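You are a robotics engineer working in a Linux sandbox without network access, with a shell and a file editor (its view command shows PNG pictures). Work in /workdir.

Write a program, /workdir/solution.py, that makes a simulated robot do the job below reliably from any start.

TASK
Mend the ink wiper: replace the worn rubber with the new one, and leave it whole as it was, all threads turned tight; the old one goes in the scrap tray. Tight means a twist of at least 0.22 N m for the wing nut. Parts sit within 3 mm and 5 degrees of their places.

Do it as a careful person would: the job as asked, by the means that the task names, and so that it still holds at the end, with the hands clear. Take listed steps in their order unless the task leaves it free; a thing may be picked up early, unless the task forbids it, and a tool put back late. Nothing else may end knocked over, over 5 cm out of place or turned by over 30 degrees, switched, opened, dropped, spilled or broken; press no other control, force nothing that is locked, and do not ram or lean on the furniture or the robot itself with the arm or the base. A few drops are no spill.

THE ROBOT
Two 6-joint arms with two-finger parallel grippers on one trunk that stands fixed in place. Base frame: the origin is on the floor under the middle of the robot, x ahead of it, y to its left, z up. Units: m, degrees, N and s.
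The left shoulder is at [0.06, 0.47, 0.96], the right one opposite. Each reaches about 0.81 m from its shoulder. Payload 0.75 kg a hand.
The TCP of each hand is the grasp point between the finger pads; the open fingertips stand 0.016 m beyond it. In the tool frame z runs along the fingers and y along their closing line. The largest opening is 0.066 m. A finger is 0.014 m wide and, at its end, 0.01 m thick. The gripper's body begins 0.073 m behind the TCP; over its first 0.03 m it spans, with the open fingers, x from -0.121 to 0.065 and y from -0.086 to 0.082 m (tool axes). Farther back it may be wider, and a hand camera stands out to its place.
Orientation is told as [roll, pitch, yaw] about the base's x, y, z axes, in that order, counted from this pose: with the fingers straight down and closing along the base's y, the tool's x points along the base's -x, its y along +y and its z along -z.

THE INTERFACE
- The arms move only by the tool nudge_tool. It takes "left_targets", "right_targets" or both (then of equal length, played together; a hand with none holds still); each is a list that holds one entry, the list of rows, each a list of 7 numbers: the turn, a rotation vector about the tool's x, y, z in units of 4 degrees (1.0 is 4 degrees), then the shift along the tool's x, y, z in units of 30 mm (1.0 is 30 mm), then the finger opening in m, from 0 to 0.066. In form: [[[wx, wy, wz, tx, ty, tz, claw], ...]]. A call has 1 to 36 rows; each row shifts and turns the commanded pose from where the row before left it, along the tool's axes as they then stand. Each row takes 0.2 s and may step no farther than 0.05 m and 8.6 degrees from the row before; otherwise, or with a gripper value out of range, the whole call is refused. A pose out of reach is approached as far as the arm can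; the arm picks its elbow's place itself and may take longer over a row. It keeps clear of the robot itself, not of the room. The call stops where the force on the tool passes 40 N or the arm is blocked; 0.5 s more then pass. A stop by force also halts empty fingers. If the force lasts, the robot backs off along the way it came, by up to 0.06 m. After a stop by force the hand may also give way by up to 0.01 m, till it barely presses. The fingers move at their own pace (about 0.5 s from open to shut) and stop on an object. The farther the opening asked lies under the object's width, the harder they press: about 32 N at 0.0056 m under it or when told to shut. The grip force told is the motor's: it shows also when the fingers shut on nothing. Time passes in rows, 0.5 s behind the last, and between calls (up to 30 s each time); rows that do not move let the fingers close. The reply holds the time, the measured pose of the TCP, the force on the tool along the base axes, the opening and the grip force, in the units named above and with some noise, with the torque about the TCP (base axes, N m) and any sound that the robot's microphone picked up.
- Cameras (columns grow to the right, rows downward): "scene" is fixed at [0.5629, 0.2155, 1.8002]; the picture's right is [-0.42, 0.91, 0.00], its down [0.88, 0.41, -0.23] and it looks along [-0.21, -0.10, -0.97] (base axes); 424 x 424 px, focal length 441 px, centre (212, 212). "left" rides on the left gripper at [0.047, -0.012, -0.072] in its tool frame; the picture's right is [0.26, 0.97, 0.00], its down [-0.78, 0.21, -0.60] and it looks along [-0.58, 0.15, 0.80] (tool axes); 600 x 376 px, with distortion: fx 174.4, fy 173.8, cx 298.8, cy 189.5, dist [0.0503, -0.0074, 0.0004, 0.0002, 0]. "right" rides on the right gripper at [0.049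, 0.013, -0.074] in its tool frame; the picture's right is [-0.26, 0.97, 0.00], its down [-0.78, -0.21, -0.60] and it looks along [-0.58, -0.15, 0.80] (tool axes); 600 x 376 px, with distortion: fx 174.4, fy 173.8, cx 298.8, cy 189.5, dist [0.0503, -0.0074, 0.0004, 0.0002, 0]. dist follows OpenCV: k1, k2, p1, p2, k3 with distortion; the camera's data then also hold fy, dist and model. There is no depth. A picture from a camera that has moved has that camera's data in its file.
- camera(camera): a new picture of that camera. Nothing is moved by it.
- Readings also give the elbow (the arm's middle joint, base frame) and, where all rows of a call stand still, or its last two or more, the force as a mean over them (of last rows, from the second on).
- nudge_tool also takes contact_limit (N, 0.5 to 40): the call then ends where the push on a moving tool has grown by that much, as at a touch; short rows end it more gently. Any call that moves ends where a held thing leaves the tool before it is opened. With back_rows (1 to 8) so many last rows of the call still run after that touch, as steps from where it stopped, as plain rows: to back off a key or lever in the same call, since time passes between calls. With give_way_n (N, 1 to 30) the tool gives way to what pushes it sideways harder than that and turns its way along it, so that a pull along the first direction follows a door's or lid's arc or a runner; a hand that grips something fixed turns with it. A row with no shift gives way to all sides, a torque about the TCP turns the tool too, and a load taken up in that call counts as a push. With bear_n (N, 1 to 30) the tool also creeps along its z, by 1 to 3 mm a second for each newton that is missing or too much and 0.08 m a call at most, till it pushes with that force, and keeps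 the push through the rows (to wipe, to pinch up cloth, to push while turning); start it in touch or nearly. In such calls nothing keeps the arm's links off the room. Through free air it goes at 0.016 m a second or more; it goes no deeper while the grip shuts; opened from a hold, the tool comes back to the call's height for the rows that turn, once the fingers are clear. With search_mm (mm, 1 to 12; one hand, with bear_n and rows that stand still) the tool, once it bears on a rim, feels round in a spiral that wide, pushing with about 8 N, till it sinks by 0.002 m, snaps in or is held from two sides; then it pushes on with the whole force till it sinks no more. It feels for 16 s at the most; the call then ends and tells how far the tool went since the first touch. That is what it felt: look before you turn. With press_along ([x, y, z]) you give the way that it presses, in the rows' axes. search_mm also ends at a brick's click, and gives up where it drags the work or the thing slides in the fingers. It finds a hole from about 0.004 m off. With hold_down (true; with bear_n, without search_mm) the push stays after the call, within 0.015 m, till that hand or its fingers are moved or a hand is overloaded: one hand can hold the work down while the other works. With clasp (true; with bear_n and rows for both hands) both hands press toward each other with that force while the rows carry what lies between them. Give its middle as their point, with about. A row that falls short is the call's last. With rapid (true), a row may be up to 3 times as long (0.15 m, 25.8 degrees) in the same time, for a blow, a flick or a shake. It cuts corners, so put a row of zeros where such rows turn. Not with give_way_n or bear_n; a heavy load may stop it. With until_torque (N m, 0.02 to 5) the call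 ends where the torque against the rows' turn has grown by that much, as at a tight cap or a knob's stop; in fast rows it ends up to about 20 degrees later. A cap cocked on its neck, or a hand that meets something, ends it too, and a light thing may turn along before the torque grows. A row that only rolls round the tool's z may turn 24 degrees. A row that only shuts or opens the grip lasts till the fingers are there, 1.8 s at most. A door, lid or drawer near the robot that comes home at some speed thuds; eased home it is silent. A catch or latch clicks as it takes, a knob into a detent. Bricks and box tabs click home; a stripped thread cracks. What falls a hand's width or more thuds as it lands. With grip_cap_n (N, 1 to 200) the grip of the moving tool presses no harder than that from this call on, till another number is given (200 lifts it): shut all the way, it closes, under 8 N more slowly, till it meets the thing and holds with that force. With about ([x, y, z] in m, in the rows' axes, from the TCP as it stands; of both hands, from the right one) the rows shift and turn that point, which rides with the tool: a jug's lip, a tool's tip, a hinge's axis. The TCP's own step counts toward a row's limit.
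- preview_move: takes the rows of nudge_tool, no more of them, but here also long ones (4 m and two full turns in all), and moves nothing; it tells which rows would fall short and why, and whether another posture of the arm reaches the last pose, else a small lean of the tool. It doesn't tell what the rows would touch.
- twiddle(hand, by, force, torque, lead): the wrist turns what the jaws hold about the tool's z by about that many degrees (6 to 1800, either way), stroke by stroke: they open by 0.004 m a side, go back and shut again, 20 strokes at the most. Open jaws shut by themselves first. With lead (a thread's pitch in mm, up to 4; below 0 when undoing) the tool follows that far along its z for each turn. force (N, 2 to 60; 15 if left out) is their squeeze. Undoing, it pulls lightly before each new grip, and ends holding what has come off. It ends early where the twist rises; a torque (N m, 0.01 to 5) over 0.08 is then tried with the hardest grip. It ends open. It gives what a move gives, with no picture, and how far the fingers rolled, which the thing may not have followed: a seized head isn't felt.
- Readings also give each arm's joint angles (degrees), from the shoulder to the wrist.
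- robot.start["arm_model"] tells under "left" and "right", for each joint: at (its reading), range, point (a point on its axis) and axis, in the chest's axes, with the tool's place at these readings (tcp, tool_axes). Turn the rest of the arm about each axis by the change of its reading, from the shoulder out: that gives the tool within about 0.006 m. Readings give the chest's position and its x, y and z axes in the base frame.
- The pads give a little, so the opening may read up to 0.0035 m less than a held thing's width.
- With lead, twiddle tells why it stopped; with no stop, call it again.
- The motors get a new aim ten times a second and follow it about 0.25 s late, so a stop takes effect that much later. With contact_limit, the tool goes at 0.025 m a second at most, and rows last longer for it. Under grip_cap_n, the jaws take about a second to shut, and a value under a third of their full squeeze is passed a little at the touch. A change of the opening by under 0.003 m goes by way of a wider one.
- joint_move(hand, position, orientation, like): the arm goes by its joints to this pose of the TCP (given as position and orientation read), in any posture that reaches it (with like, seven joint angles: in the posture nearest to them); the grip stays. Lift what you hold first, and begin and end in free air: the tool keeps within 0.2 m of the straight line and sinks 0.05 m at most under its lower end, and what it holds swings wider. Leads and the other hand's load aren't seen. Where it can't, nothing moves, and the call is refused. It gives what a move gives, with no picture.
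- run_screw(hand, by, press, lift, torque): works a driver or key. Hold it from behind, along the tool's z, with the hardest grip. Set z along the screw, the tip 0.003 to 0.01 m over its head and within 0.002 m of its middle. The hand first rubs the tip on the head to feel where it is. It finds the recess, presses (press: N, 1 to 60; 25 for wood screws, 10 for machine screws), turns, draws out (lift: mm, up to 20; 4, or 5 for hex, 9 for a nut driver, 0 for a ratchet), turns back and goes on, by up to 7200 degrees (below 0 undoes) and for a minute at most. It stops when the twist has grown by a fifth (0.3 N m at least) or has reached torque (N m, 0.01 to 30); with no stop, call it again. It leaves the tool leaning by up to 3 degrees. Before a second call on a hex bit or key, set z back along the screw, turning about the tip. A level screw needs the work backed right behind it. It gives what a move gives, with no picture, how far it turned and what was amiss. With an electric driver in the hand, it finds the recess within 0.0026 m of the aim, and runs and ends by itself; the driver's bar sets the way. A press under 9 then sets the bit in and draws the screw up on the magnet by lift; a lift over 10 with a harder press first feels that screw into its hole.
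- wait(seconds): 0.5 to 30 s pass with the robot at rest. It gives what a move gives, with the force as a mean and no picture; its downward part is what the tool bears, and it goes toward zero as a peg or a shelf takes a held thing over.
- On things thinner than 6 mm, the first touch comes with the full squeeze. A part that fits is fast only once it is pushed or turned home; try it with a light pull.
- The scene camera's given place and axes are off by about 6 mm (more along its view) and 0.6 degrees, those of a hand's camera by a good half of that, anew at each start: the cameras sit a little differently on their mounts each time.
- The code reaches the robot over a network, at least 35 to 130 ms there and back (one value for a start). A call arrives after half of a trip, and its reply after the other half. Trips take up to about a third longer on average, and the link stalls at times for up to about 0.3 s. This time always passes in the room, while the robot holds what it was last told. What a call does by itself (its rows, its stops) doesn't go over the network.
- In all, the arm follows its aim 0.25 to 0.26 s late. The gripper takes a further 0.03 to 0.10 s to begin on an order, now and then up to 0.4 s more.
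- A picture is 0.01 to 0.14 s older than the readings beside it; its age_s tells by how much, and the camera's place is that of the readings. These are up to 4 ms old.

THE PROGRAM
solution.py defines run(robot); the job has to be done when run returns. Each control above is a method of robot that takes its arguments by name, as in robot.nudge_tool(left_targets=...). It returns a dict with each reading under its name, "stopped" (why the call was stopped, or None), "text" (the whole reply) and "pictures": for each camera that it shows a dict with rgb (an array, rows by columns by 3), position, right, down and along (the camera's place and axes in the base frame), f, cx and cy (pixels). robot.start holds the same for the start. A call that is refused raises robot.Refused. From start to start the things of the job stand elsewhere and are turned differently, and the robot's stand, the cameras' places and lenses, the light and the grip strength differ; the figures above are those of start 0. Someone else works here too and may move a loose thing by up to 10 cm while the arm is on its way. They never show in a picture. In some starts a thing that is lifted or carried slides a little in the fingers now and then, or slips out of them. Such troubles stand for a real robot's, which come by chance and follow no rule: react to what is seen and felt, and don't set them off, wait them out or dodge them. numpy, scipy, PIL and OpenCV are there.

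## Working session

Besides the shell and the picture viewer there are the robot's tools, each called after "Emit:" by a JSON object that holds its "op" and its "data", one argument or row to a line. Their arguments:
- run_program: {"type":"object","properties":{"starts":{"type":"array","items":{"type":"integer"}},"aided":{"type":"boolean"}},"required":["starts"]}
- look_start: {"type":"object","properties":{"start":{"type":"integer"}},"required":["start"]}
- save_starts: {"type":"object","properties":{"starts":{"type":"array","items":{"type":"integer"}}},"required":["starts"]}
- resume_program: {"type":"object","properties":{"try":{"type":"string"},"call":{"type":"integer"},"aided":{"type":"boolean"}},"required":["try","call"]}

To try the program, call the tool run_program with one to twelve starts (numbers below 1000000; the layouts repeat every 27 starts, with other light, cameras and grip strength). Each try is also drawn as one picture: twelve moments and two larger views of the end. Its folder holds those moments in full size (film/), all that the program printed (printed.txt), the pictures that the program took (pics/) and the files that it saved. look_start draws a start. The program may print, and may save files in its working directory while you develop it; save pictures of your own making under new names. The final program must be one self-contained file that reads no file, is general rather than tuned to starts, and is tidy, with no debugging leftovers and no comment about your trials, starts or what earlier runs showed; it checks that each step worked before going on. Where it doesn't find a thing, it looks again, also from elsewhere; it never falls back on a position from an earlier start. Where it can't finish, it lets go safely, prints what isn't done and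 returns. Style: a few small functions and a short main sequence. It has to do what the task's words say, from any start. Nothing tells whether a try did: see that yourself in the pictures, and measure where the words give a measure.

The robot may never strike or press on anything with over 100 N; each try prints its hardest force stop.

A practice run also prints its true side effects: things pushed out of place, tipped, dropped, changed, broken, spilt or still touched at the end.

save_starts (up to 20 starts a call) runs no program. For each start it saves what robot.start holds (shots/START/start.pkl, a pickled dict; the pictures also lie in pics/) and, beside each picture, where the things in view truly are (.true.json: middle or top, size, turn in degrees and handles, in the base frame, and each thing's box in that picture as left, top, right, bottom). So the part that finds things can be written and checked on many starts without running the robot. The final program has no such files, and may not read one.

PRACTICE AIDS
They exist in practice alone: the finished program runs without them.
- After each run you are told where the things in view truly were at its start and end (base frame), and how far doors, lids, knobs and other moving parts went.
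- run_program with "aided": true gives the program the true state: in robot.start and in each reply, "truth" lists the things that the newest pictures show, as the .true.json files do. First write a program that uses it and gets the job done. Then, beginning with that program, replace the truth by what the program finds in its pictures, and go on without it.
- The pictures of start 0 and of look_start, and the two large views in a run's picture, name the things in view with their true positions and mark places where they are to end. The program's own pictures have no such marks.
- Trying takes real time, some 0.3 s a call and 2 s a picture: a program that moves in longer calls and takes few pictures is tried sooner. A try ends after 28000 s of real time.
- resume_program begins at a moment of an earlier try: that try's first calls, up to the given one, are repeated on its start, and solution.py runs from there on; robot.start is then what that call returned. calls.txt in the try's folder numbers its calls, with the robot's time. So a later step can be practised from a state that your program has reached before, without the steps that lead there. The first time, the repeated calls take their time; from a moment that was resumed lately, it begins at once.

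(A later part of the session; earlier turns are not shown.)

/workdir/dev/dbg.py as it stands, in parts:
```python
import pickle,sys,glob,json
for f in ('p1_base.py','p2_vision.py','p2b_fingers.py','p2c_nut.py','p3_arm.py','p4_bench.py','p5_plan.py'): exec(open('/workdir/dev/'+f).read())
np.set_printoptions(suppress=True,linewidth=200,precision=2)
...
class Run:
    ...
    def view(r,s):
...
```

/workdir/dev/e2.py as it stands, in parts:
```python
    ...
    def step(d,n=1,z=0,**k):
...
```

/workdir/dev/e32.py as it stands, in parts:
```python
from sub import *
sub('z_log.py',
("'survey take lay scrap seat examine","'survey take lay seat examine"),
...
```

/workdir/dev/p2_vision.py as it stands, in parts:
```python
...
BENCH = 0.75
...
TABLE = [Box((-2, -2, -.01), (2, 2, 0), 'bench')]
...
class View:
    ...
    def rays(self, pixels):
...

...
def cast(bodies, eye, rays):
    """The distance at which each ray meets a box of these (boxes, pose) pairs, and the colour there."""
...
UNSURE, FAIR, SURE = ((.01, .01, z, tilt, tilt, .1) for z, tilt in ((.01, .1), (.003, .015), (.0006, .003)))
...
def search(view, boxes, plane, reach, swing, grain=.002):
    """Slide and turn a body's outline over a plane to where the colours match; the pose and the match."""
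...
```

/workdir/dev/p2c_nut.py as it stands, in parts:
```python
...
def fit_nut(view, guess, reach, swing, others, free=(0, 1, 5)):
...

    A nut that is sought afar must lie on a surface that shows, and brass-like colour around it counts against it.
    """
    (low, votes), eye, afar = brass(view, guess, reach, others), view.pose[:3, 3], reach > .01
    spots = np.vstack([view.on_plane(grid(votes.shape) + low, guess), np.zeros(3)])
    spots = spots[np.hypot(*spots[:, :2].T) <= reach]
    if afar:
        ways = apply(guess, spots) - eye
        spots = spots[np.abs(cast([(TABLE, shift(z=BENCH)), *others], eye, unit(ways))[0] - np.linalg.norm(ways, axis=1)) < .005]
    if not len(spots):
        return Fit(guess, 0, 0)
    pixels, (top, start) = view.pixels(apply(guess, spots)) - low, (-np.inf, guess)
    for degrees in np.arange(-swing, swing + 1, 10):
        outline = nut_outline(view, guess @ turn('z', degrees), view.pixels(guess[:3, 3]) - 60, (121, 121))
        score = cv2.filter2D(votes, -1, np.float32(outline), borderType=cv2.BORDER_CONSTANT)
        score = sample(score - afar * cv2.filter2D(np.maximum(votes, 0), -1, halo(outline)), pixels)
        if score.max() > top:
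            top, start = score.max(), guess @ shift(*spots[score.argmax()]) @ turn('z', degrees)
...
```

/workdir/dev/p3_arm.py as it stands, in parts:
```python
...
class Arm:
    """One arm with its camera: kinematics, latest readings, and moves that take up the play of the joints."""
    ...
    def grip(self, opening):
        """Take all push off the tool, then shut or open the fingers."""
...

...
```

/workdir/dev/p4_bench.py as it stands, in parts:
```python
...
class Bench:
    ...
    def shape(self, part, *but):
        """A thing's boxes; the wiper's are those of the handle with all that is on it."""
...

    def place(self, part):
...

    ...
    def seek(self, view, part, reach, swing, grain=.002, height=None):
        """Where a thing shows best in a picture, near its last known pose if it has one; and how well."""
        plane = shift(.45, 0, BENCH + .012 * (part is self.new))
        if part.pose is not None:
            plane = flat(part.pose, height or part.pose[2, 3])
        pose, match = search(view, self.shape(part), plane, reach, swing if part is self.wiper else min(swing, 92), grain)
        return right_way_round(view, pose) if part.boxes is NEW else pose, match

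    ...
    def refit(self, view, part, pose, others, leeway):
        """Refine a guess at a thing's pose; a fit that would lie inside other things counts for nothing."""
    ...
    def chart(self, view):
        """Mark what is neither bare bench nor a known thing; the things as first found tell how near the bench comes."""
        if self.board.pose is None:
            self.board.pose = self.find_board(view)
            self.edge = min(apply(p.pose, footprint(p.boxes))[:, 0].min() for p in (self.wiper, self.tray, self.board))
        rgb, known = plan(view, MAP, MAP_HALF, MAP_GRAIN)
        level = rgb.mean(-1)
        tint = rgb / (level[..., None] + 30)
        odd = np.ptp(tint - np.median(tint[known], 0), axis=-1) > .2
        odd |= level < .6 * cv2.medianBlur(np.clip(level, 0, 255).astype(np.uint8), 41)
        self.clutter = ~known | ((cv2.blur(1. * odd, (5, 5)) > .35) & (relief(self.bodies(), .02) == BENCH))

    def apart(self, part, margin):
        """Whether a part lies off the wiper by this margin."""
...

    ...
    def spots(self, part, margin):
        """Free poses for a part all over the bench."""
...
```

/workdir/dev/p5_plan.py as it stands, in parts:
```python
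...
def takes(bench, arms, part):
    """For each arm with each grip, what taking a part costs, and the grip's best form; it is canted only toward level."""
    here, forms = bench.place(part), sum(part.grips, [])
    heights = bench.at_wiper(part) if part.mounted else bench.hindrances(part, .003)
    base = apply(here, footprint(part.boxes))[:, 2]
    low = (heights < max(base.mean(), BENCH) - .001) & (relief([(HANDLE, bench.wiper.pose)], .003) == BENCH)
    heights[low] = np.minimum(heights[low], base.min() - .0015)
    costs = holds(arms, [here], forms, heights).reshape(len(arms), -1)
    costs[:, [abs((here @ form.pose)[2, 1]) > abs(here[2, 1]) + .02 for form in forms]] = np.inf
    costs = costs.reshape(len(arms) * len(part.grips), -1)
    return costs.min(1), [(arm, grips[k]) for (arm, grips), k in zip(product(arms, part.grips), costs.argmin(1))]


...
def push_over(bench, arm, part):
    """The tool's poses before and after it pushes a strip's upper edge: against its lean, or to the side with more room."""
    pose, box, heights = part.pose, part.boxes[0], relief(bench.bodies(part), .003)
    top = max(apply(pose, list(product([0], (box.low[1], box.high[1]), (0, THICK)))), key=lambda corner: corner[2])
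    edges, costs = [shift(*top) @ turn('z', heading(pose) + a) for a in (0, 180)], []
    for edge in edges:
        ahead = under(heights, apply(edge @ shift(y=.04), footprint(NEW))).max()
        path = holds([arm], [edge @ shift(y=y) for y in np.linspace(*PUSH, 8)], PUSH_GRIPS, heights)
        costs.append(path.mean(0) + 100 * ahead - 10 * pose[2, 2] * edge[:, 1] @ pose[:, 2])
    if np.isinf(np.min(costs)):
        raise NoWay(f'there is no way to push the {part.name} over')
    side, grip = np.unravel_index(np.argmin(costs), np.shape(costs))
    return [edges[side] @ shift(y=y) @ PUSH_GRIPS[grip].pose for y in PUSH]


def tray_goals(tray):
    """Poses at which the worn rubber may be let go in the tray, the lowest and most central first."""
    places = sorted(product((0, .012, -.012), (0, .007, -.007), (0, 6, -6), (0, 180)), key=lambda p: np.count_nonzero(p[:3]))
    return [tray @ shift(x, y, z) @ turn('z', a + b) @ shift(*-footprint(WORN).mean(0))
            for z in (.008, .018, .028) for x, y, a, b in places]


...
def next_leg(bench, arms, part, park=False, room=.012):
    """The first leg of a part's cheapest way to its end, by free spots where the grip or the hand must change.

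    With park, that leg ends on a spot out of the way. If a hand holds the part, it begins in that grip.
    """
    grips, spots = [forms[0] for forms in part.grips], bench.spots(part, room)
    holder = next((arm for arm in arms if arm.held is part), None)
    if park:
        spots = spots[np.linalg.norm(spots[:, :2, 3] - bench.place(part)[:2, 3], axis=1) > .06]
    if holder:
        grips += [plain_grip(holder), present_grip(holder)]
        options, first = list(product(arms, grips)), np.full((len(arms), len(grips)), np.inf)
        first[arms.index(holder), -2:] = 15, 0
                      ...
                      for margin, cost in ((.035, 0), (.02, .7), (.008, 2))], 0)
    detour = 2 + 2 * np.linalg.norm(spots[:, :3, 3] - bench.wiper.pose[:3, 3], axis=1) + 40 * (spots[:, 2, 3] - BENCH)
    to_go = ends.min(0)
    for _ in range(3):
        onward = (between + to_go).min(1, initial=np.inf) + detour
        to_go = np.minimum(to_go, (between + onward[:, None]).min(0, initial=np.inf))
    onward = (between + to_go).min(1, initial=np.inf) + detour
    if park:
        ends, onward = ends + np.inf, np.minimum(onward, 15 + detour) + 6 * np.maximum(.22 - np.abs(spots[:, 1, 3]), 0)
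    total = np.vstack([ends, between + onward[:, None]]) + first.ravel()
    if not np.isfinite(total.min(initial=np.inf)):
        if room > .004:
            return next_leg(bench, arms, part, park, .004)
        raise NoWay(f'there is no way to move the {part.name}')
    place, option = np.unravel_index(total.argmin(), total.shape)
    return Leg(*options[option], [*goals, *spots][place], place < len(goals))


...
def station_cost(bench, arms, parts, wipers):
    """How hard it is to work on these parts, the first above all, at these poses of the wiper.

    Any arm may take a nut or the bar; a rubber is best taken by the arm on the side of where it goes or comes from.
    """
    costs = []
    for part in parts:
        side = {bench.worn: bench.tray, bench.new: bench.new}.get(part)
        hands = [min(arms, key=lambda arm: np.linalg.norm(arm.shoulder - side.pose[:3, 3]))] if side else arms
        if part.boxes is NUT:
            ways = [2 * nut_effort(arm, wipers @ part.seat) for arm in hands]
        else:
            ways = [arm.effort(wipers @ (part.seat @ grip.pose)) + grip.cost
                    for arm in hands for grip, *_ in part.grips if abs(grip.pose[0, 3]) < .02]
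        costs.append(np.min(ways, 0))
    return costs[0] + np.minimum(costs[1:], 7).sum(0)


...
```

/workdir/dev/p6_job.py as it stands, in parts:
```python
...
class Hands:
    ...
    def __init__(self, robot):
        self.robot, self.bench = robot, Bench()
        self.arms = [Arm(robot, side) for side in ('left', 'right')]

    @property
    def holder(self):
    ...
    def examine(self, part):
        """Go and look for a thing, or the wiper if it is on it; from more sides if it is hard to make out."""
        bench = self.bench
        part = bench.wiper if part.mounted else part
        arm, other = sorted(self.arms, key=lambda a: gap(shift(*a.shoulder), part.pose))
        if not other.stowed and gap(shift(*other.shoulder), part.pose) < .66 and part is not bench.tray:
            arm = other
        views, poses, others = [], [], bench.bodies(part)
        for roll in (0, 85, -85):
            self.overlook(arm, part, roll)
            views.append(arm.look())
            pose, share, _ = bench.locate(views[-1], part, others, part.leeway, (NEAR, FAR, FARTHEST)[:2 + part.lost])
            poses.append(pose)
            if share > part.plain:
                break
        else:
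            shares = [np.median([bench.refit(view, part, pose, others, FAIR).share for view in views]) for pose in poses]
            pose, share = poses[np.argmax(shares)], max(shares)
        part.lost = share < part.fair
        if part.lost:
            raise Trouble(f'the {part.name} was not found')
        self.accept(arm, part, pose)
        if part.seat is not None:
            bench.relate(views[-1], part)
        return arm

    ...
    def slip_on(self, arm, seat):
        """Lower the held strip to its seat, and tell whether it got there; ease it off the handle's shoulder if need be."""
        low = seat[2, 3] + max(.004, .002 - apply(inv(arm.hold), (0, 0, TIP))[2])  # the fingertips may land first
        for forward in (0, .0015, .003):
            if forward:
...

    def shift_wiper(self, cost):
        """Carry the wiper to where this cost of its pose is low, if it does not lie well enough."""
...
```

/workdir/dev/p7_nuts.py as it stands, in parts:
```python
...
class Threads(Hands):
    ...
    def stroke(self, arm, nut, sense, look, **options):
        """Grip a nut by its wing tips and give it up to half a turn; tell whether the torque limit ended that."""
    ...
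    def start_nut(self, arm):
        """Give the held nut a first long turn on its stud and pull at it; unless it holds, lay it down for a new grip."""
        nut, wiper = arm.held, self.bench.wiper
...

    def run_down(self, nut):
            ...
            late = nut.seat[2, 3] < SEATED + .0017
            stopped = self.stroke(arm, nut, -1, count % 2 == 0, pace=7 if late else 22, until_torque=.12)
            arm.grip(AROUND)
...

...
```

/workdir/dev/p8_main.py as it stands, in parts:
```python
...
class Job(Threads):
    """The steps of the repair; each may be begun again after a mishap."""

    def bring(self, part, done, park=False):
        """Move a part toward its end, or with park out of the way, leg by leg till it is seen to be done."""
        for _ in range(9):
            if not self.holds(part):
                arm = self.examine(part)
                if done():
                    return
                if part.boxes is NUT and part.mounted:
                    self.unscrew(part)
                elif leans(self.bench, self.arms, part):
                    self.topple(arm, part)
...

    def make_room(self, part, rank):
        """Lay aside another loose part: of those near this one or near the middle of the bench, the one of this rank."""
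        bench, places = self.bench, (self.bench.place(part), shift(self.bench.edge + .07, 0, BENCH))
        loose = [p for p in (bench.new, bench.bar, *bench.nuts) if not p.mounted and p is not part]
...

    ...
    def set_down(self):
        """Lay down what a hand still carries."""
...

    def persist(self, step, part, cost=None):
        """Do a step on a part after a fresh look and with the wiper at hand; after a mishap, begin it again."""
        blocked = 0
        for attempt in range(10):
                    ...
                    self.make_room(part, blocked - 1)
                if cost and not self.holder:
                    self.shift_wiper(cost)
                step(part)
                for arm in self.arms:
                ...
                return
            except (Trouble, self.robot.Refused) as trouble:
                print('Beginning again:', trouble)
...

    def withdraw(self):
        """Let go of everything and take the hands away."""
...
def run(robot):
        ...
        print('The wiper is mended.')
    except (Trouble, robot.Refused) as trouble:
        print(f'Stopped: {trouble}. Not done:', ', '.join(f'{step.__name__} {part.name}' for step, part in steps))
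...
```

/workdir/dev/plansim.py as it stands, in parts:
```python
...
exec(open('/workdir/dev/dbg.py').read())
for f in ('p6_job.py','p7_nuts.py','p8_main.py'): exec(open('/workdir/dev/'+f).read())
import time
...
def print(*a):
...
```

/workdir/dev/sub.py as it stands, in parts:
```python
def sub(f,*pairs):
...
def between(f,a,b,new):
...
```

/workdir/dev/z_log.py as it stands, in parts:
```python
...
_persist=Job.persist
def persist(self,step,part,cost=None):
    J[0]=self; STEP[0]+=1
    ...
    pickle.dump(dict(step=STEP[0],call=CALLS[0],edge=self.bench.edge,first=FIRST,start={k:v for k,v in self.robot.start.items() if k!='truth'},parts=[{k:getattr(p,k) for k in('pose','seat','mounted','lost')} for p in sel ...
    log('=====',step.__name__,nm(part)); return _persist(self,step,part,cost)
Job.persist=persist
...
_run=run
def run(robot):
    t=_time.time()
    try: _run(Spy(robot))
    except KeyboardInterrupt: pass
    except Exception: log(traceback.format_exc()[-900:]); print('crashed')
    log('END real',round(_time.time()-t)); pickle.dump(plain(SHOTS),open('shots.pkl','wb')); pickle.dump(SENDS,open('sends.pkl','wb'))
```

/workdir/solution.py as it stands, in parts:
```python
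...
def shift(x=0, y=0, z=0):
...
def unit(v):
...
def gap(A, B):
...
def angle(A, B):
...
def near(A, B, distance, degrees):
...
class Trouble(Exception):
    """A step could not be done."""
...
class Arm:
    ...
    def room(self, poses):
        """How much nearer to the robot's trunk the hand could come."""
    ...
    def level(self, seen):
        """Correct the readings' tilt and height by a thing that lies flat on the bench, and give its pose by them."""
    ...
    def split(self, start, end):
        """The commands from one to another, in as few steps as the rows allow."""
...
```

```bash
cd /workdir/dev; cat p2_vision.py p2b_fingers.py; cat sub.py lint.py
```

```text
# ---------------------------------------------------------------- the parts, as boxes
# Each has x along its length, y toward the handle's grip, and its origin underneath, between the studs.

Box = namedtuple('Box', 'low high stuff radius hole', defaults=(0.0, 0.0))
BENCH = 0.75
STUD, STUD_TOP = 0.055, 0.033
BED, THICK = 0.010, 0.008
SEATED, FREE, PITCH = 0.026, 0.032, 0.001  # a nut's height when tight and when off its thread
HANDLE = [Box((-.09, -.0135, 0), (.09, .031, BED), 'wood'),
          Box((-.09, .014, BED), (-.02, .031, .018), 'wood'),
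          Box((.02, .014, BED), (.09, .031, .018), 'wood'),
          Box((-.09, .031, 0), (.09, .061, .028), 'wood', radius=.005),
          *(Box((x - .003, -.003, BED), (x + .003, .003, STUD_TOP), 'stud') for x in (-STUD, STUD))]
WORN = [Box((-.09, -.0365, 0), (.09, .0135, THICK), 'worn')]
NEW = [Box((-.09, -.0365, 0), (.09, .0135, THICK), 'new', hole=.0035)]
BAR = [Box((-.09, -.013, 0), (.09, .013, THICK), 'steel', hole=.0035)]
NUT = [Box((-.016, -.016, 0), (.016, .016, .02), 'nut')]
HELD_NUT = [Box((-.008, -.008, 0), (.008, .008, .01), 'nut'), Box((-.017, -.003, .004), (.017, .003, .021), 'nut')]
TRAY = [Box((-.115, -.055, 0), (.115, .055, .004), 'red'),
        *(Box((-.115, y - .002, 0), (.115, y + .002, .03), 'red') for y in (-.053, .053)),
        *(Box((x - .002, -.055, 0), (x + .002, .055, .03), 'red') for x in (-.113, .113))]
BOARD = [Box((-.11, -.08, 0), (.11, .08, .008), 'bench'),
         *(Box((x - .0055, -.053, .008), (x + .0055, .053, .018), 'ridge') for x in (-.076, .076))]
TABLE = [Box((-2, -2, -.01), (2, 2, 0), 'bench')]
RING = np.array([(np.cos(a), np.sin(a), 0) for a in np.arange(16) * np.pi / 8])
UNDRAWN = ('stud', 'nut')  # their boxes only hide what is behind them
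# Rough colour of the top and of the sides.
COLOURS = {'bench': [(115, 112, 108)] * 2, 'wood': [(220, 155, 100), (120, 80, 45)],
           'worn': [(245, 150, 55), (140, 70, 20)], 'new': [(80, 165, 105), (40, 95, 58)],
           'steel': [(235, 230, 228), (115, 100, 90)], 'red': [(200, 80, 75), (130, 40, 40)],
           'ridge': [(240, 200, 150), (140, 100, 60)], 'stud': [(np.nan,) * 3] * 2, 'nut': [(200, np.nan, 40)] * 2}


def extent(box, degrees):
    """How wide and how high a box stands when it is tilted about its length."""
    return (np.abs(turn('x', degrees)[:3, :3]) @ np.subtract(box.high, box.low))[1:]


def placed(boxes, x=0, y=0, z=0):
    return [b._replace(low=np.add(b.low, (x, y, z)), high=np.add(b.high, (x, y, z))) for b in boxes]


# ---------------------------------------------------------------- pictures


class View:
    """A picture with its lens, and with the camera's place in the base frame."""

    def __init__(self, picture):
        self.rgb = picture['rgb'].astype(np.float32)
        self.focal = np.array([picture['f'], picture.get('fy', picture['f'])])
        self.centre = np.array([picture['cx'], picture['cy']])
        self.dist = np.array(picture.get('dist', np.zeros(5)), float)
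        axes = np.array([picture['right'], picture['down'], picture['along']]).T
        self.pose = frame(Rotation.from_matrix(axes).as_matrix(), picture['position'])
        self.clear = np.ones(self.rgb.shape[:2], np.float32)

    def pixels(self, points):
        """Where points of the base frame show."""
        p = apply(inv(self.pose), points)
        x, y = (p[..., i] / np.maximum(p[..., 2], 1e-3) for i in (0, 1))
        k1, k2, p1, p2, k3 = self.dist
        r = np.minimum(x * x + y * y, 6)
        g = 1 + r * (k1 + r * (k2 + r * k3))
        bent = [x * g + 2 * p1 * x * y + p2 * (r + 2 * x * x), y * g + p1 * (r + 2 * y * y) + 2 * p2 * x * y]
        return np.stack(bent, -1) * self.focal + self.centre

    def rays(self, pixels):
        lens = np.array([[self.focal[0], 0, self.centre[0]], [0, self.focal[1], self.centre[1]], [0, 0, 1]])
        flat = cv2.undistortPointsIter(np.asarray(pixels, float).reshape(-1, 1, 2), lens, self.dist,
                                       None, None, (cv2.TERM_CRITERIA_COUNT, 12, 0)).reshape(-1, 2)
        return unit(np.c_[flat, np.ones(len(flat))] @ self.pose[:3, :3].T)

    def on_plane(self, pixels, plane):
        """Where these pixels lie on the x-y plane of a frame, in that frame."""
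        eye, rays = apply(inv(plane), self.pose[:3, 3]), self.rays(pixels) @ plane[:3, :3]
        return eye - rays * (eye[2] / rays[:, 2:])

    def shows(self, pixels):
        return sample(self.clear, pixels) > .99


def sample(image, pixels):
    if image.ndim == 3:
        return np.stack([sample(image[..., c], pixels) for c in range(image.shape[2])], -1)
    return map_coordinates(image, [pixels[..., 1], pixels[..., 0]], order=1)


def cast(bodies, eye, rays):
    """The distance at which each ray meets a box of these (boxes, pose) pairs, and the colour there."""
    far = np.full(len(rays), np.inf)
    colour = np.tile(np.array(COLOURS['bench'][0], float), (len(rays), 1))
    for boxes, pose in bodies:
        start, ways = apply(inv(pose), eye), rays @ pose[:3, :3] + 1e-12
        for box in boxes:
            a = (np.add(box.low, .3 * box.radius) - start) / ways
            b = (np.subtract(box.high, .3 * box.radius) - start) / ways
            entry = np.minimum(a, b)
            near = entry.max(1)
            hit = (near > 0) & (near < np.maximum(a, b).min(1)) & (near < far)
            far[hit] = near[hit]
            (top, side), face = np.array(COLOURS[box.stuff], float), entry.argmax(1)[hit]
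            upward = -np.sign(ways[hit, face]) * pose[2, face]
            colour[hit] = side + np.maximum(upward, 0)[:, None] * (top - side)
            x, y, _ = (start + ways * near[:, None]).T
            colour[hit & (np.hypot(np.abs(x) - STUD, y) < box.hole)] = 40
    return far, colour


def box_edges(box, eye, spacing):
    """Points along the edges of a box that face the eye, each with its edge's direction."""
    corners = np.array([np.add(box.low, box.radius), np.subtract(box.high, box.radius)])
    faces = np.array([eye < corners[0], eye > corners[1]])
    for x in (-STUD, STUD) if box.hole else ():
        yield np.c_[RING * box.hole + (x, 0, box.high[2]), np.roll(RING, 4, 0)]
    for axis in range(3):
        i, j = (axis + 1) % 3, (axis + 2) % 3
        along = np.arange(corners[0, axis] + .002, corners[1, axis] - .0015, spacing / (1 if axis == 0 else 2))
        for a, b in ((0, 0), (0, 1), (1, 0), (1, 1)):
            seen = int(faces[a, i]) + int(faces[b, j])
            if seen == 0 or (seen == 2 and box.radius) or not len(along):
                continue
            points, way, out = np.zeros((len(along), 3)), np.eye(3)[axis], np.zeros(3)
            points[:, axis], points[:, i], points[:, j] = along, corners[a, i], corners[b, j]
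            out[i], out[j] = 2 * a - 1, 2 * b - 1
            side = unit(np.cross(way, points[0] - eye))
            yield np.c_[points + box.radius * side * np.sign(side @ out), np.tile(way, (len(along), 1))]


def across(view, points, ways):
    """The pixels of edge points, and the direction across each edge in the picture."""
    pixels = view.pixels(points)
    run = unit(view.pixels(points + 1e-4 * ways) - pixels)
    return pixels, np.c_[run[:, 1], -run[:, 0]]


def expected_edges(view, boxes, pose, others):
    """A body's visible edge points with their edges' directions, the change of colour across each, and its weight."""
    eye, bodies = view.pose[:3, 3], [(boxes, pose), *others]
    found = np.vstack([np.c_[e, np.full(len(e), box.radius)] for box in boxes if box.stuff not in UNDRAWN
                       for e in box_edges(box, apply(inv(pose), eye), .003)])
    points = apply(pose, found[:, :3])
    pixels, normals = across(view, points, found[:, 3:6] @ pose[:3, :3].T)
    distance = np.linalg.norm(points - eye, axis=1)
    free = cast(bodies, eye, unit(points - eye))[0] > distance - .002 - found[:, 6]
    free &= view.shows(pixels - 3 * normals) & view.shows(pixels + 3 * normals)
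    slack = (.5 * found[:, 6] * view.focal[0] / distance)[free, None]  # a rounded edge lies off its box's
    found, pixels, normals = found[free], pixels[free], normals[free]
    if not len(found):
        return found, normals, np.zeros((0, 3)), np.zeros(0)
    a, b, c, d = (cast(bodies, eye, view.rays(pixels + (k + np.sign(k) * slack) * normals))[1] for k in (-3, -1.2, 1.2, 3))
    keep = np.abs(c - b).sum(1) > 40
    alone = np.where(np.abs(a - b).sum(1) + np.abs(d - c).sum(1) < 1, 1, .4)
    return found[keep], normals[keep], (c - b)[keep], alone[keep]


def snap(view, pixels, normals, change, reach):
    """The offset from each pixel to the likeliest step of the expected kind, and whether there is one."""
    probe = change - .8 * change.mean(1, keepdims=True)
    probe /= (probe * change).sum(1, keepdims=True)
    steps = np.arange(-reach - 2, reach + 2.01, .5)
    profile = (sample(view.rgb, pixels[:, None] + normals[:, None] * steps[:, None]) * probe[:, None]).sum(2)
    rise, steps = profile[:, 4:] - profile[:, :-4], steps[2:-2]
    peak = (rise[:, 1:-1] >= rise[:, :-2]) & (rise[:, 1:-1] > rise[:, 2:])
    score = np.where(peak, rise[:, 1:-1] * np.exp(-.5 * (steps[1:-1] / reach) ** 2), 0)
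    n, k = np.arange(len(pixels)), score.argmax(1) + 1
    a, b, c = rise[n, k - 1], rise[n, k], rise[n, k + 1]
    offset = steps[k] + .25 * (a - c) / np.minimum(a - 2 * b + c, -1e-9)
    return offset, (score.max(1) > .12) & view.shows(pixels + normals * offset[:, None])


def settle(misses, scatter, weights, scale, x):
    """Robust least squares for a small twist x, kept near zero by its likely scatter."""
    for _ in range(4):
        miss = misses(x)
        slope = np.stack([(misses(x + d) - miss) / 1e-6 for d in 1e-6 * np.eye(len(x))], 1)
        w = weights / (1 + (miss / scale) ** 2) ** 2 / max(scale, 1) ** 2
        normal = slope.T @ (slope * w[:, None]) + np.diag(1 / np.square(scatter))
        x = x - np.linalg.solve(normal, slope.T @ (w * miss) + x / np.square(scatter))
    return x, misses(x)


Fit = namedtuple('Fit', 'pose share count')
# How far a body may be off its guess, along and about its axes; its height and tilt are known more or less well.
UNSURE, FAIR, SURE = ((.01, .01, z, tilt, tilt, .1) for z, tilt in ((.01, .1), (.003, .015), (.0006, .003)))
LYING, IN_GRIP = (.01, .01, .01, .02, .1, .1), (.006, .002, .003, .04, .1, .02)


def fit_edges(view, boxes, guess, others, scatter):
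    """Refine a body's pose by its edges; share tells how many were met, of those along it and across it alike."""
    x = np.zeros(6)
    for reach in (8, 8, 6, 4, 3, 2, 2):
        edges, normals, change, alone = expected_edges(view, boxes, guess @ twist(x), others)
        points, lengthwise = edges[:, :3], edges[:, 3] == 1
        if len(points) < 12:
            return Fit(guess, 0, 0)
        pixels = view.pixels(apply(guess @ twist(x), points))
        offset, met = snap(view, pixels, normals, change, reach)
        pixels += normals * offset[:, None]
        x, miss = settle(lambda v: ((view.pixels(apply(guess @ twist(v), points)) - pixels) * normals).sum(1),
                         scatter, met * alone, reach / 2.5, x)
    good = met & (np.abs(miss) < 1)
    shares = [np.average(good[kind], weights=alone[kind]) if kind.sum() > 5 else .3 for kind in (lengthwise, ~lengthwise)]
    return Fit(guess @ twist(x), np.mean(shares), int(good.sum()))


def plan(view, plane, half, grain):
    """The picture as seen from straight above a plane (rows along its y), and where it is known."""
    x, y = np.meshgrid(*(np.arange(-h, h + grain / 2, grain) for h in np.broadcast_to(half, 2)))
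    points = apply(plane, np.stack([x, y, 0 * x], -1))
    pixels = view.pixels(points)
    ahead = unit(points - view.pose[:3, 3]) @ view.pose[:3, 2] > .4
    return sample(view.rgb, pixels), view.shows(pixels) & ahead


def kinds(rgb, known, grain):
    """Masks of the colours that matter, judged against the grey of the bench."""
    level = rgb.mean(-1)
    dull = known & (np.ptp(rgb, axis=-1) < .3 * level) & (level > 30) & (level < 200)
    grey = np.median(rgb[dull], 0) if dull.sum() > 30 else np.full(3, 110.)
    r, g, b = np.moveaxis(rgb * grey.mean() / grey, -1, 0)
    warm = (r - b > .2 * r + 8) & (g - b > .28 * (r - b)) & (r > .9 * g)
    ground = cv2.morphologyEx(r, cv2.MORPH_OPEN, np.ones((int(.011 / grain) * 2 + 1,) * 2))
    masks = {'ridge': (r > 1.2 * ground + 8) & (r > 1.05 * b) & (g > .72 * r) & (g < 1.05 * r),
             'wood': warm, 'worn': warm * np.where(b < .38 * r, 1, .6), 'new': g - np.maximum(r, .9 * b) > .14 * g + 4,
             'red': (r - b > .25 * r + 8) & ~warm & (r > 1.3 * g),
             'steel': (level > min(1.35 * grey.mean(), 225)) & (np.abs(r - b) < .2 * r + 8) & (g < 1.1 * r)}
    return {name: 1. * mask * known for name, mask in masks.items()}


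def stencil(boxes, degrees, grain):
    """For each stuff, where a turned body shows it from above; 'rim' is a band around the body."""
    n = int(.125 / grain)
    x, y = np.meshgrid(*[np.arange(-n, n + 1) * grain] * 2)
    p = np.stack([x, y], -1) @ turn('z', degrees)[:2, :2]
    tops, rim = {}, np.zeros(x.shape, bool)
    for box in sorted(boxes, key=lambda b: b.high[2]):
        outside = np.maximum(box.low[:2] - p, p - box.high[:2]).max(-1)
        tops = {stuff: mask & (outside > 0) for stuff, mask in tops.items()}
        tops[box.stuff] = tops.get(box.stuff, False) | (outside <= 0)
        rim |= outside < .01
    return tops, rim & ~np.any(list(tops.values()), 0)


def search(view, boxes, plane, reach, swing, grain=.002):
    """Slide and turn a body's outline over a plane to where the colours match; the pose and the match."""
    boxes = [b for b in boxes if b.stuff not in (*UNDRAWN, 'bench')]
    height = max(b.high[2] for b in boxes) - .002
    rgb, known = plan(view, plane @ shift(z=height), np.add(reach, int(.125 / grain) * grain), grain)
    masks, best = kinds(rgb, known, grain), (-np.inf, None)
    coloured = np.max([masks[b.stuff] for b in boxes if b.stuff != 'steel'] or [masks['steel']], 0) == 1
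    for degrees in np.arange(-swing, swing + .5, min(swing / 4, 4)):
        tops, rim = stencil(boxes, degrees, grain)
        layers = [(masks[stuff] - known * (masks[stuff] + masks['new'] == 0), top) for stuff, top in tops.items()]
        layers.append((-1. * coloured, rim))
        score = sum(cv2.matchTemplate(a.astype(np.float32), b.astype(np.float32), cv2.TM_CCORR) for a, b in layers)
        row, column = np.unravel_index(score.argmax(), score.shape)
        x, y = (np.array([column, row]) - (np.array(score.shape[::-1]) - 1) / 2) * grain
        match = score.max() / sum(top.sum() for top in tops.values())
        if match > best[0]:
            best = match, plane @ shift(x, y) @ turn('z', degrees)
    return best[1], best[0]


def leaning(view, boxes, level):
    """Poses in which a strip that shows about at this level pose may stand on the bench and lean on something."""
    middle, eye = shift(*np.add(*boxes[0][:2]) / 2), view.pose[:3, 3]
    ray = (level @ middle)[:3, 3] - eye
    for tilt in (32, -32, 55, -55, 80, -80):
        height = BENCH + extent(boxes[0], tilt)[1] / 2
        plane = shift(*eye + ray * (height - eye[2]) / ray[2]) @ turn('xz', (tilt, heading(level))) @ inv(middle)
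        pose = search(view, boxes, plane, .03, 4)[0]
        yield right_way_round(view, pose) if boxes is NEW else pose


def right_way_round(view, pose):
    """Of the two ways that a rubber may lie in its outline, the one that has its holes on the dark spots."""
    level = cv2.GaussianBlur(view.rgb[..., 1], (0, 0), .7)
    patch = np.vstack([RING * r for r in (0, .002, .004, .006)])

    def darkness(way):
        around = [sample(level, view.pixels(apply(way, patch + (x, 0, THICK)))) + 1 for x in (-STUD, STUD)]
        return sum(1 - a.min() / np.median(a[-16:]) for a in around if a.min() > 1)

    return max(pose, pose @ shift(y=NEW[0].low[1] + NEW[0].high[1]) @ turn('z', 180), key=darkness)
# ---------------------------------------------------------------- the fingers in the hand's own pictures
# Points of one finger in the tool frame, in mm, with y counted from its pad.

FINGER_EDGES = [((-.8, 0, 16), (6.8, 0, 16), (0, 0, 1), 8),  # from, to, outward, samples
                ((-2.8, .2, 13.7), (-22.4, 5.5, -41.5), (-1, 0, 0), 24),
                ((8.4, 2.8, 13.8), (13.5, 13.9, -11.5), (1, 0, 0), 14)]
FINGER_HULLS = [[(-2.5, 0, 16.5), (8.5, 0, 16.5), (8.5, 2.5, 16.5), (14, 15, -11), (-23, 5, -42), (-23, 20, -42),
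                 (15, 0, -30), (15, 20, -30)],
                [(x, y, z) for y in (14, 46) for x, z in ((5, -12), (14, -16), (18, -23), (19, -31), (-23, -45))],
                [(x, y, z) for y in (0, 46) for x, z in ((15, -30), (-23, -42), (-23, -75), (15, -58))]]


def both_fingers(points, width):
    points = np.asarray(points) / 1000 + (0, .508 * width - .0001, 0)
    return points, points * (1, -1, 1)


def finger_edges(view, width):
    """Outline points of the fingers, their pixels, and the outward directions there (view in the tool frame)."""
    line = np.vstack([np.linspace(a, b, n) for a, b, _, n in FINGER_EDGES])
    ways = np.vstack([np.tile(np.subtract(b, a), (n, 1)) for a, b, _, n in FINGER_EDGES])
    outward = np.vstack([np.tile(out, (n, 1)) for _, _, out, n in FINGER_EDGES * 2])
    points = np.vstack(both_fingers(line, width))
    pixels, normals = across(view, points, unit(np.vstack([ways, ways * (1, -1, 1)])))
    sense = np.sign(((view.pixels(points + 1e-4 * outward) - pixels) * normals).sum(1, keepdims=True))
    return points, pixels, normals * sense


def find_mount(shots, told):
    """The camera's true pose on the hand, from (view, finger opening) pairs; and the share of edges met."""
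    offsets = np.stack(np.meshgrid(*[np.arange(-.0135, .014, .0015)] * 3), -1).reshape(-1, 1, 3)
    score = 0
    for view, width in shots:
        view.pose = told
        points, _, normals = finger_edges(view, width)
        level, pixels = np.log(cv2.GaussianBlur(view.rgb.max(2), (0, 0), 1.5) + 20), view.pixels(points - offsets)
        score += np.minimum(sample(level, pixels + 3 * normals) - sample(level, pixels - 3 * normals), .5).sum(1)
    guess, x = shift(*offsets[score.argmax(), 0]) @ told, np.zeros(6)
    for reach in (5, 4, 3, 2, 2):
        marks, met = [], []
        for view, width in shots:
            view.pose = guess @ twist(x)
            points, pixels, normals = finger_edges(view, width)
            offset, seen = snap(view, pixels, normals, np.full((len(points), 3), 70.), reach)
            pixels += normals * offset[:, None]
            marks.append((view, points, pixels, normals))
            met.extend(seen & (sample(view.rgb, pixels - 2.5 * normals).max(1) < 120))
        x, miss = settle(lambda v: np.concatenate([((w.pixels(apply(w.pose @ inv(guess @ twist(v)), p)) - q) * n).sum(1)
                                                   for w, p, q, n in marks]),
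                         np.repeat([.004, .006], 3), 4. * np.array(met), reach / 4, x)
    return guess @ twist(x), np.mean(np.array(met) & (np.abs(miss) < .7))


def mask_fingers(view, tool, width):
    for hull in FINGER_HULLS:
        for points in both_fingers(hull, width):
            cv2.fillConvexPoly(view.clear, cv2.convexHull(view.pixels(apply(tool, points)).round().astype(np.int32)), 0)
def sub(f,*pairs):
    s=open(f).read()
    for a,b in pairs:
        assert s.count(a)>=1,(f,a)
        s=s.replace(a,b)
    open(f,'w').write(s)
def between(f,a,b,new):
    s=open(f).read(); i=s.index(a); j=s.index(b,i) if b else len(s)
    open(f,'w').write(s[:i]+new+s[j:])
import ast,sys,builtins
src=open('/workdir/solution.py').read(); t=ast.parse(src)
names=set(dir(builtins))
for n in ast.walk(t):
    if isinstance(n,(ast.FunctionDef,ast.ClassDef)): names.add(n.name)
    elif isinstance(n,ast.Name) and isinstance(n.ctx,ast.Store): names.add(n.id)
    elif isinstance(n,ast.arg): names.add(n.arg)
    elif isinstance(n,ast.alias): names.add(n.asname or n.name)
    elif isinstance(n,ast.ExceptHandler) and n.name: names.add(n.name)
used={n.id for n in ast.walk(t) if isinstance(n,ast.Name) and isinstance(n.ctx,ast.Load)}|{n.attr for n in ast.walk(t) if isinstance(n,ast.Attribute)}
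print('undefined',{n.id for n in ast.walk(t) if isinstance(n,ast.Name) and n.id not in names})
print('unused',[n.name for n in ast.walk(t) if isinstance(n,ast.FunctionDef) and n.name not in used and n.name[:2]!='__'],[x.id for n in t.body if isinstance(n,ast.Assign) for x in ast.walk(n) if isinstance(x,ast.Name) and isinstance(x.ctx,ast.Store) and x.id not in used])
```

```bash
cd /workdir/dev; python - <<'E'
from sub import *
sub('p5_plan.py',("""    With park, that leg ends on a spot out of the way. If a hand holds the part, it begins in that grip.
""","""    With park, that leg ends on a spot: out of the way, or near the wiper once the strips are on it.
    If a hand holds the part, the leg begins in that grip.
"""),
("""        ends, onward = ends + np.inf, np.minimum(onward, 15 + detour) + 6 * np.maximum(.22 - np.abs(spots[:, 1, 3]), 0)
""","""        in_way = 2 * detour if bench.new.mounted and bench.bar.mounted else 6 * np.maximum(.22 - np.abs(spots[:, 1, 3]), 0)
        ends, onward = ends + np.inf, np.minimum(onward, 15 + detour) + in_way
"""))
sub('p7_nuts.py',("self.stroke(arm, nut, -1, count % 2 == 0, pace","self.stroke(arm, nut, -1, stopped or count % 2 == 0, pace"))
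sub('p6_job.py',("""        self.arms = [Arm(robot, side) for side in ('left', 'right')]
""","""        self.arms = [Arm(robot, side) for side in ('left', 'right')]
        self.mishaps = Trouble, robot.Refused, ValueError, cv2.error  # the last two: a picture that yields no fit
"""))
sub('p8_main.py',("except (Trouble, self.robot.Refused) as","except self.mishaps as"),("except (Trouble, robot.Refused) as","except job.mishaps as"))
E
cat plansim.py | head -70; ls ../runs/033_start130 | head -30
```

```text
"""Offline run of the job's planning with ideal (slightly noisy) actions. usage: plansim.py seed noise starts..."""
exec(open('/workdir/dev/dbg.py').read())
for f in ('p6_job.py','p7_nuts.py','p8_main.py'): exec(open('/workdir/dev/'+f).read())
import time
LAY=pickle.load(open('lay.pkl','rb')); ims=[]; seed=int(sys.argv[1]); JIG=float(sys.argv[2])
def tpose(t,dy=0,a=0): return shift(*t['centre'][:2],BENCH)@turn('z',t['yaw']+a)@shift(y=dy)
class R:
    class Refused(Exception): pass
def noise(d=.001,a=.7): return shift(*rng.normal(0,d,2))@turn('z',rng.normal(0,a))
def draw(b,p,c): cv2.drawContours(im,cv2.findContours((relief([(b.shape(p),p.pose)],0)>BENCH).astype(np.uint8),1,1)[0],-1,c,2)
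def tag(p): return {'wiper':'W','worn rubber':'old','new rubber':'new','clamp bar':'bar','wing nut':'nut'}[p.name]
class Sim(Job):
    def survey(self,*s):
        b=self.bench
        if b.wiper.pose is None:
            b.wiper.pose=noise(JIG,JIG*500)@tpose(L['clamp bar']) if 0 else tpose(L['clamp bar'])@noise(JIG,JIG*300); b.tray.pose=tpose(L['scrap tray'],a=90); b.board.pose=tpose(L['spares board']); n=L['new rubber']
            b.new.pose=shift(z=n['centre'][2]-.754+.003*(n['tilt']>0))@tpose(n,dy=.0115)@noise(JIG,JIG*300)
            b.chart(v)
            if not aside: b.clutter[190:520,:170]&=~plan(v,MAP,MAP_HALF,MAP_GRAIN)[1][190:520,:170]
            im[b.clutter]=im[b.clutter]//2+np.array([120,0,0],np.uint8)
    def examine(self,p): pass
    def retire(self,*a): pass
    def free_hands(self): pass
    def lower(self): pass
    def take(self,arm,part,grip):
        part.pose=self.bench.place(part); part.mounted=False; arm.held,arm.hold=part,inv(grip.pose)@noise(); out.append(f'{tag(part)}:{arm.side[0]}{grip.cost:.1f}')
    def lay(self,arm,goal):
        p=arm.held
        if p is self.bench.wiper: out[-1]+=f'({gap(goal,p.pose)*1000:.0f},{angle(goal,p.pose):.0f})'
        p.pose=goal@noise(); arm.held=None; draw(self.bench,p,{'W':(0,255,255),'old':(0,128,255),'new':(0,255,0)}.get(tag(p),(255,255,255)))
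    def scrap(self,arm): arm.held.pose=self.bench.tray.pose@shift(y=.0115,z=.004); arm.held=None; out[-1]+='T'
    def seat(self,arm): arm.held.mounted=True; arm.held=None; out[-1]+='S'
    start_nut=seat
    def approach(self,nut,*a):
        arm=min(self.arms,key=lambda a:nut_effort(a,self.bench.place(nut))); e=nut_effort(arm,self.bench.place(nut))
        if np.isinf(e): raise NoWay('a wing nut is out of reach')
        return arm,e
    def unscrew(self,nut):
        arm,e=self.approach(nut); self.take(arm,nut,min((g for g,in NUT_GRIPS[:2]),key=lambda g:abs(arm.roll_for(self.bench.place(nut)@g.pose)))); out[-1]=f'U{arm.side[0]}{e:.1f}'
    def run_down(self,nut): arm,e=self.approach(nut); out[-1]+=f'{arm.side[0]}{e:.1f}'
    def tighten(self,nut): nut.tight=True
    def shift_wiper(self,cost):
        for _ in range(4):
            leg=wiper_leg(self.bench,self.arms,cost)
            if not leg: return
            self.take(leg.arm,self.bench.wiper,leg.grip); self.lay(leg.arm,leg.goal)
    def withdraw(self): b=self.bench; out.append(f'home {gap(b.wiper.pose,tpose(L["clamp bar"]))*1000:.0f},{angle(b.wiper.pose,tpose(L["clamp bar"])):.0f}')
exec(open('simhook.py').read())
Job=Sim; _print=print
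def print(*a):
    t=' '.join(map(str,a)).replace('Beginning again: ','!').replace('there is no way to move the ','noway ').replace('The wiper is mended.','OK')[:40]
    if out[-1:]!=[t]: out.append(t)
for s in map(int,sys.argv[3:]) if sys.argv[3:] else range(27):
    rng=np.random.default_rng(s+100*seed); r=R(); r.start=pickle.load(open(f'../shots/{s}/start.pkl','rb')); out=[]; L=LAY[s]; t=time.time()
    aside=sorted(f for d in glob.glob(f'../runs/02[3-9]_start{s}')+glob.glob(f'../runs/0[3-9]?_start{s}') for f in sorted(glob.glob(d+'/pics/0*_scene.png'))[1:2])
    v=load(aside[0]) if aside else View(r.start['pictures']['scene'])
    im=np.clip(plan(v,MAP,MAP_HALF,MAP_GRAIN)[0][:,:,::-1],0,255).astype(np.uint8).copy()
    run(r); _print(s,' '.join(out),f'[{time.time()-t:.0f}s]',flush=True)
    im=cv2.resize(im[::-1],None,fx=.5,fy=.5,interpolation=cv2.INTER_AREA); cv2.putText(im,str(s),(3,15),0,.5,(0,255,255)); ims.append(im)
sheet(ims,min(9,len(ims)),out=f'/workdir/dev/sim{seed}.png')
calls.txt
film
film.png
log.txt
pics
printed.txt
sends.pkl
shots.pkl
solution.py
state0.pkl
state1090.pkl
state2238.pkl
state2245.pkl
state256.pkl
state26.pkl
state490.pkl
state561.pkl
state626.pkl
state704.pkl
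state792.pkl
```

```bash
cd /workdir/dev; cat > final.sh <<'E'
#!/bin/bash
cd /workdir/dev; python - <<'P'
names='p1_base p2_vision p2b_fingers p2c_nut p3_arm p4_bench p5_plan p6_job p7_nuts p8_main'.split()
open('../solution.py','w').write('\n\n\n'.join(open(n+'.py').read().strip('\n') for n in names)+'\n')
P
python -m py_compile ../solution.py; python lint.py; wc -l ../solution.py; awk 'length>125' ../solution.py | wc -l
E
chmod +x final.sh; ./final.sh; awk 'length>120' ../solution.py | cut -c1-60; grep -n "open(\|pickle\|truth\|print(" ../solution.py; mkdir -p old/v34; cp p*.py old/v34/
```

```text
undefined set()
unused [] []
1784 ../solution.py
2
    a, b, c, d = (cast(bodies, eye, view.rays(pixels + (k + 
    shares = [np.average(good[kind], weights=alone[kind]) if
        spots = spots[np.abs(cast([(TABLE, shift(z=BENCH)), 
        pose, match = search(view, self.shape(part), plane, 
        """Mark what is neither bare bench nor a known thing
    """For each arm with each grip, what taking a part costs
    """The tool's poses before and after it pushes a strip's
    places = sorted(product((0, .012, -.012), (0, .007, -.00
        in_way = 2 * detour if bench.new.mounted and bench.b
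            shares = [np.median([bench.refit(view, part, pos
        """Lower the held strip to its seat, and tell whethe
        """Give the held nut a first long turn on its stud a
        """Lay aside another loose part: of those near this 
        job.persist(job.examine, bench.wiper, lambda poses: 
874:def footprint(boxes, margin=0):
976:        base = apply(fit.pose, footprint(part.boxes))
1024:            self.edge = min(apply(p.pose, footprint(p.boxes))[:, 0].min() for p in (self.wiper, self.tray, self.board))
1035:        return not part.mounted and under(ground, apply(part.pose, footprint(part.boxes))).max() == BENCH
1039:        points = apply(inv(self.tray.pose) @ self.place(self.worn), footprint(WORN))
1046:        base = spread(poses, footprint(part.boxes))[..., 0]
1048:        heights = under(ground, spread(poses, footprint(self.shape(part), margin)))
1055:        middle = shift(*-footprint(part.boxes).mean(0))
1092:    base = apply(here, footprint(part.boxes))[:, 2]
1113:        ahead = under(heights, apply(edge @ shift(y=.04), footprint(NEW))).max()
1125:    return [tray @ shift(x, y, z) @ turn('z', a + b) @ shift(*-footprint(WORN).mean(0))
1232:    crowded = under(relief(loose, .03), spread(goals, footprint(bench.shape(wiper)))).max(1) > BENCH
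1420:        over = apply(arm.pose @ arm.hold, footprint(part.boxes))[:, 2].min() - goal[2, 3]
1750:                print('Beginning again:', trouble)
1762:                print('While withdrawing:', trouble)
1781:        print('The wiper is mended.')
1783:        print(f'Stopped: {trouble}. Not done:', ', '.join(f'{step.__name__} {part.name}' for step, part in steps))
```

```bash
cd /workdir/dev; python - <<'E'
from sub import *
between('p8_main.py','def run(robot):',None,'''def run(robot):
    job = Job(robot)
    bench = job.bench
    steps = [*((job.put_by, nut) for nut in bench.nuts), (job.put_by, bench.bar), (job.remove, bench.worn),
             (job.fit, bench.new), (job.fit, bench.bar), *((job.fasten, nut) for nut in bench.nuts),
             (job.throw_out, bench.worn), (job.put_back, bench.wiper)]
    try:
        job.prepare()
        while steps:
            job.persist(*steps[0], ahead=[part for _, part in steps[:-2]])
            steps.pop(0)
        print('The wiper is mended.')
    except job.mishaps as trouble:
        print(f'Stopped: {trouble}. Not done:', ', '.join(f'{step.__name__} {part.name}' for step, part in steps))
    job.withdraw()
''')
sub('p8_main.py',('''    """The steps of the repair; each may be begun again after a mishap."""

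''','''    """The steps of the repair; each may be begun again after a mishap."""

    home = None  # where the wiper lay at first

    def prepare(self):
        """Find the things, true up the arms, and clear the ground round the wiper."""
        self.persist(self.true_up, self.bench.wiper)
        self.home = self.bench.wiper.pose
        if not self.bench.apart(self.bench.new, .02):
            self.persist(self.put_by, self.bench.new)

'''),
('''    def make_room(self, part, rank):
        """Lay aside another loose part: of those near this one or near the middle of the bench, the one of this rank."""
''','''    def put_back(self, wiper):
        self.set_down()
        self.shift_wiper(lambda poses: np.array([200 * gap(p, self.home) + angle(p, self.home) / 4 for p in poses]))
        self.examine(wiper)
        if not near(wiper.pose, self.home, .045, 25):
            raise Trouble('the wiper is not back in its place')

    def make_room(self, part, rank):
        """Lay aside another loose part: the one of this rank in nearness to this part or to the bench's middle."""
'''),
('''    def persist(self, step, part, cost=None):
        """Do a step on a part after a fresh look and with the wiper at hand; after a mishap, begin it again."""
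''','''    def persist(self, step, part, ahead=()):
        """Do a step after a fresh look, with the wiper at hand for the parts ahead; after a mishap, begin it again."""
'''),
('''                if cost and not self.holder:
                    self.shift_wiper(cost)
''','''                if ahead and not self.holder:
                    self.shift_wiper(lambda poses: station_cost(self.bench, self.arms, ahead, poses))
'''))
sub('p5_plan.py',("""    costs = []
    for part in parts:
""","""    costs = []
    for part in dict.fromkeys(parts):
"""),
('''"""For each arm with each grip, what taking a part costs, and the grip's best form; it is canted only toward level."""''','''"""For each arm and grip, what taking a part costs, and the grip's best form; it is canted only toward level."""'''),
('''"""The tool's poses before and after it pushes a strip's upper edge: against its lean, or to the side with more room."""''','''"""The tool's poses before and after it pushes a strip's upper edge: against its lean, or toward more room."""'''),
("""    places = sorted(product((0, .012, -.012), (0, .007, -.007), (0, 6, -6), (0, 180)), key=lambda p: np.count_nonzero(p[:3]))
""","""    places = product((0, .012, -.012), (0, .007, -.007), (0, 6, -6), (0, 180))
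    places = sorted(places, key=lambda place: np.count_nonzero(place[:3]))
"""),
("""        in_way = 2 * detour if bench.new.mounted and bench.bar.mounted else 6 * np.maximum(.22 - np.abs(spots[:, 1, 3]), 0)
        ends, onward = ends + np.inf, np.minimum(onward, 15 + detour) + in_way
""","""        in_way = 6 * np.maximum(.22 - np.abs(spots[:, 1, 3]), 0)
        onward = np.minimum(onward, 15 + detour) + (2 * detour if bench.new.mounted and bench.bar.mounted else in_way)
        ends = ends + np.inf
"""))
sub('p2_vision.py',("""    a, b, c, d = (cast(bodies, eye, view.rays(pixels + (k + np.sign(k) * slack) * normals))[1] for k in (-3, -1.2, 1.2, 3))
""","""    a, b, c, d = (cast(bodies, eye, view.rays(pixels + (k + np.sign(k) * slack) * normals))[1]
                  for k in (-3, -1.2, 1.2, 3))
"""),
("""    shares = [np.average(good[kind], weights=alone[kind]) if kind.sum() > 5 else .3 for kind in (lengthwise, ~lengthwise)]
""","""    shares = [np.average(good[kind], weights=alone[kind]) if kind.sum() > 5 else .3
              for kind in (lengthwise, ~lengthwise)]
"""))
sub('p2c_nut.py',("""        spots = spots[np.abs(cast([(TABLE, shift(z=BENCH)), *others], eye, unit(ways))[0] - np.linalg.norm(ways, axis=1)) < .005]
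""","""        surface = cast([(TABLE, shift(z=BENCH)), *others], eye, unit(ways))[0]
        spots = spots[np.abs(surface - np.linalg.norm(ways, axis=1)) < .005]
"""))
sub('p4_bench.py',("""        pose, match = search(view, self.shape(part), plane, reach, swing if part is self.wiper else min(swing, 92), grain)
""","""        swing = swing if part is self.wiper else min(swing, 92)
        pose, match = search(view, self.shape(part), plane, reach, swing, grain)
"""),
('''"""Mark what is neither bare bench nor a known thing; the things as first found tell how near the bench comes."""''','''"""Mark what is neither bare bench nor a known thing; the things as first found tell how near its edge is."""'''))
sub('p6_job.py',("""            shares = [np.median([bench.refit(view, part, pose, others, FAIR).share for view in views]) for pose in poses]
""","""            shares = [np.median([bench.refit(view, part, pose, others, FAIR).share for view in views])
                      for pose in poses]
"""),
('''"""Lower the held strip to its seat, and tell whether it got there; ease it off the handle's shoulder if need be."""''','''"""Lower the held strip to its seat, easing it off the handle's shoulder; tell whether it got there."""'''))
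sub('p7_nuts.py',('''"""Give the held nut a first long turn on its stud and pull at it; unless it holds, lay it down for a new grip."""''','''"""Give the held nut a long turn on its stud and pull at it; unless it holds, lay it down for a new grip."""'''))
sub('z_log.py',("def persist(self,step,part,cost=None):","def persist(self,step,part,ahead=()):"),("_persist(self,step,part,cost)","_persist(self,step,part,ahead)"))
E
./final.sh; awk 'length>120' ../solution.py | cut -c1-200; cp p*.py old/v34/
```

```text
undefined set()
unused [] []
1802 ../solution.py
0
```

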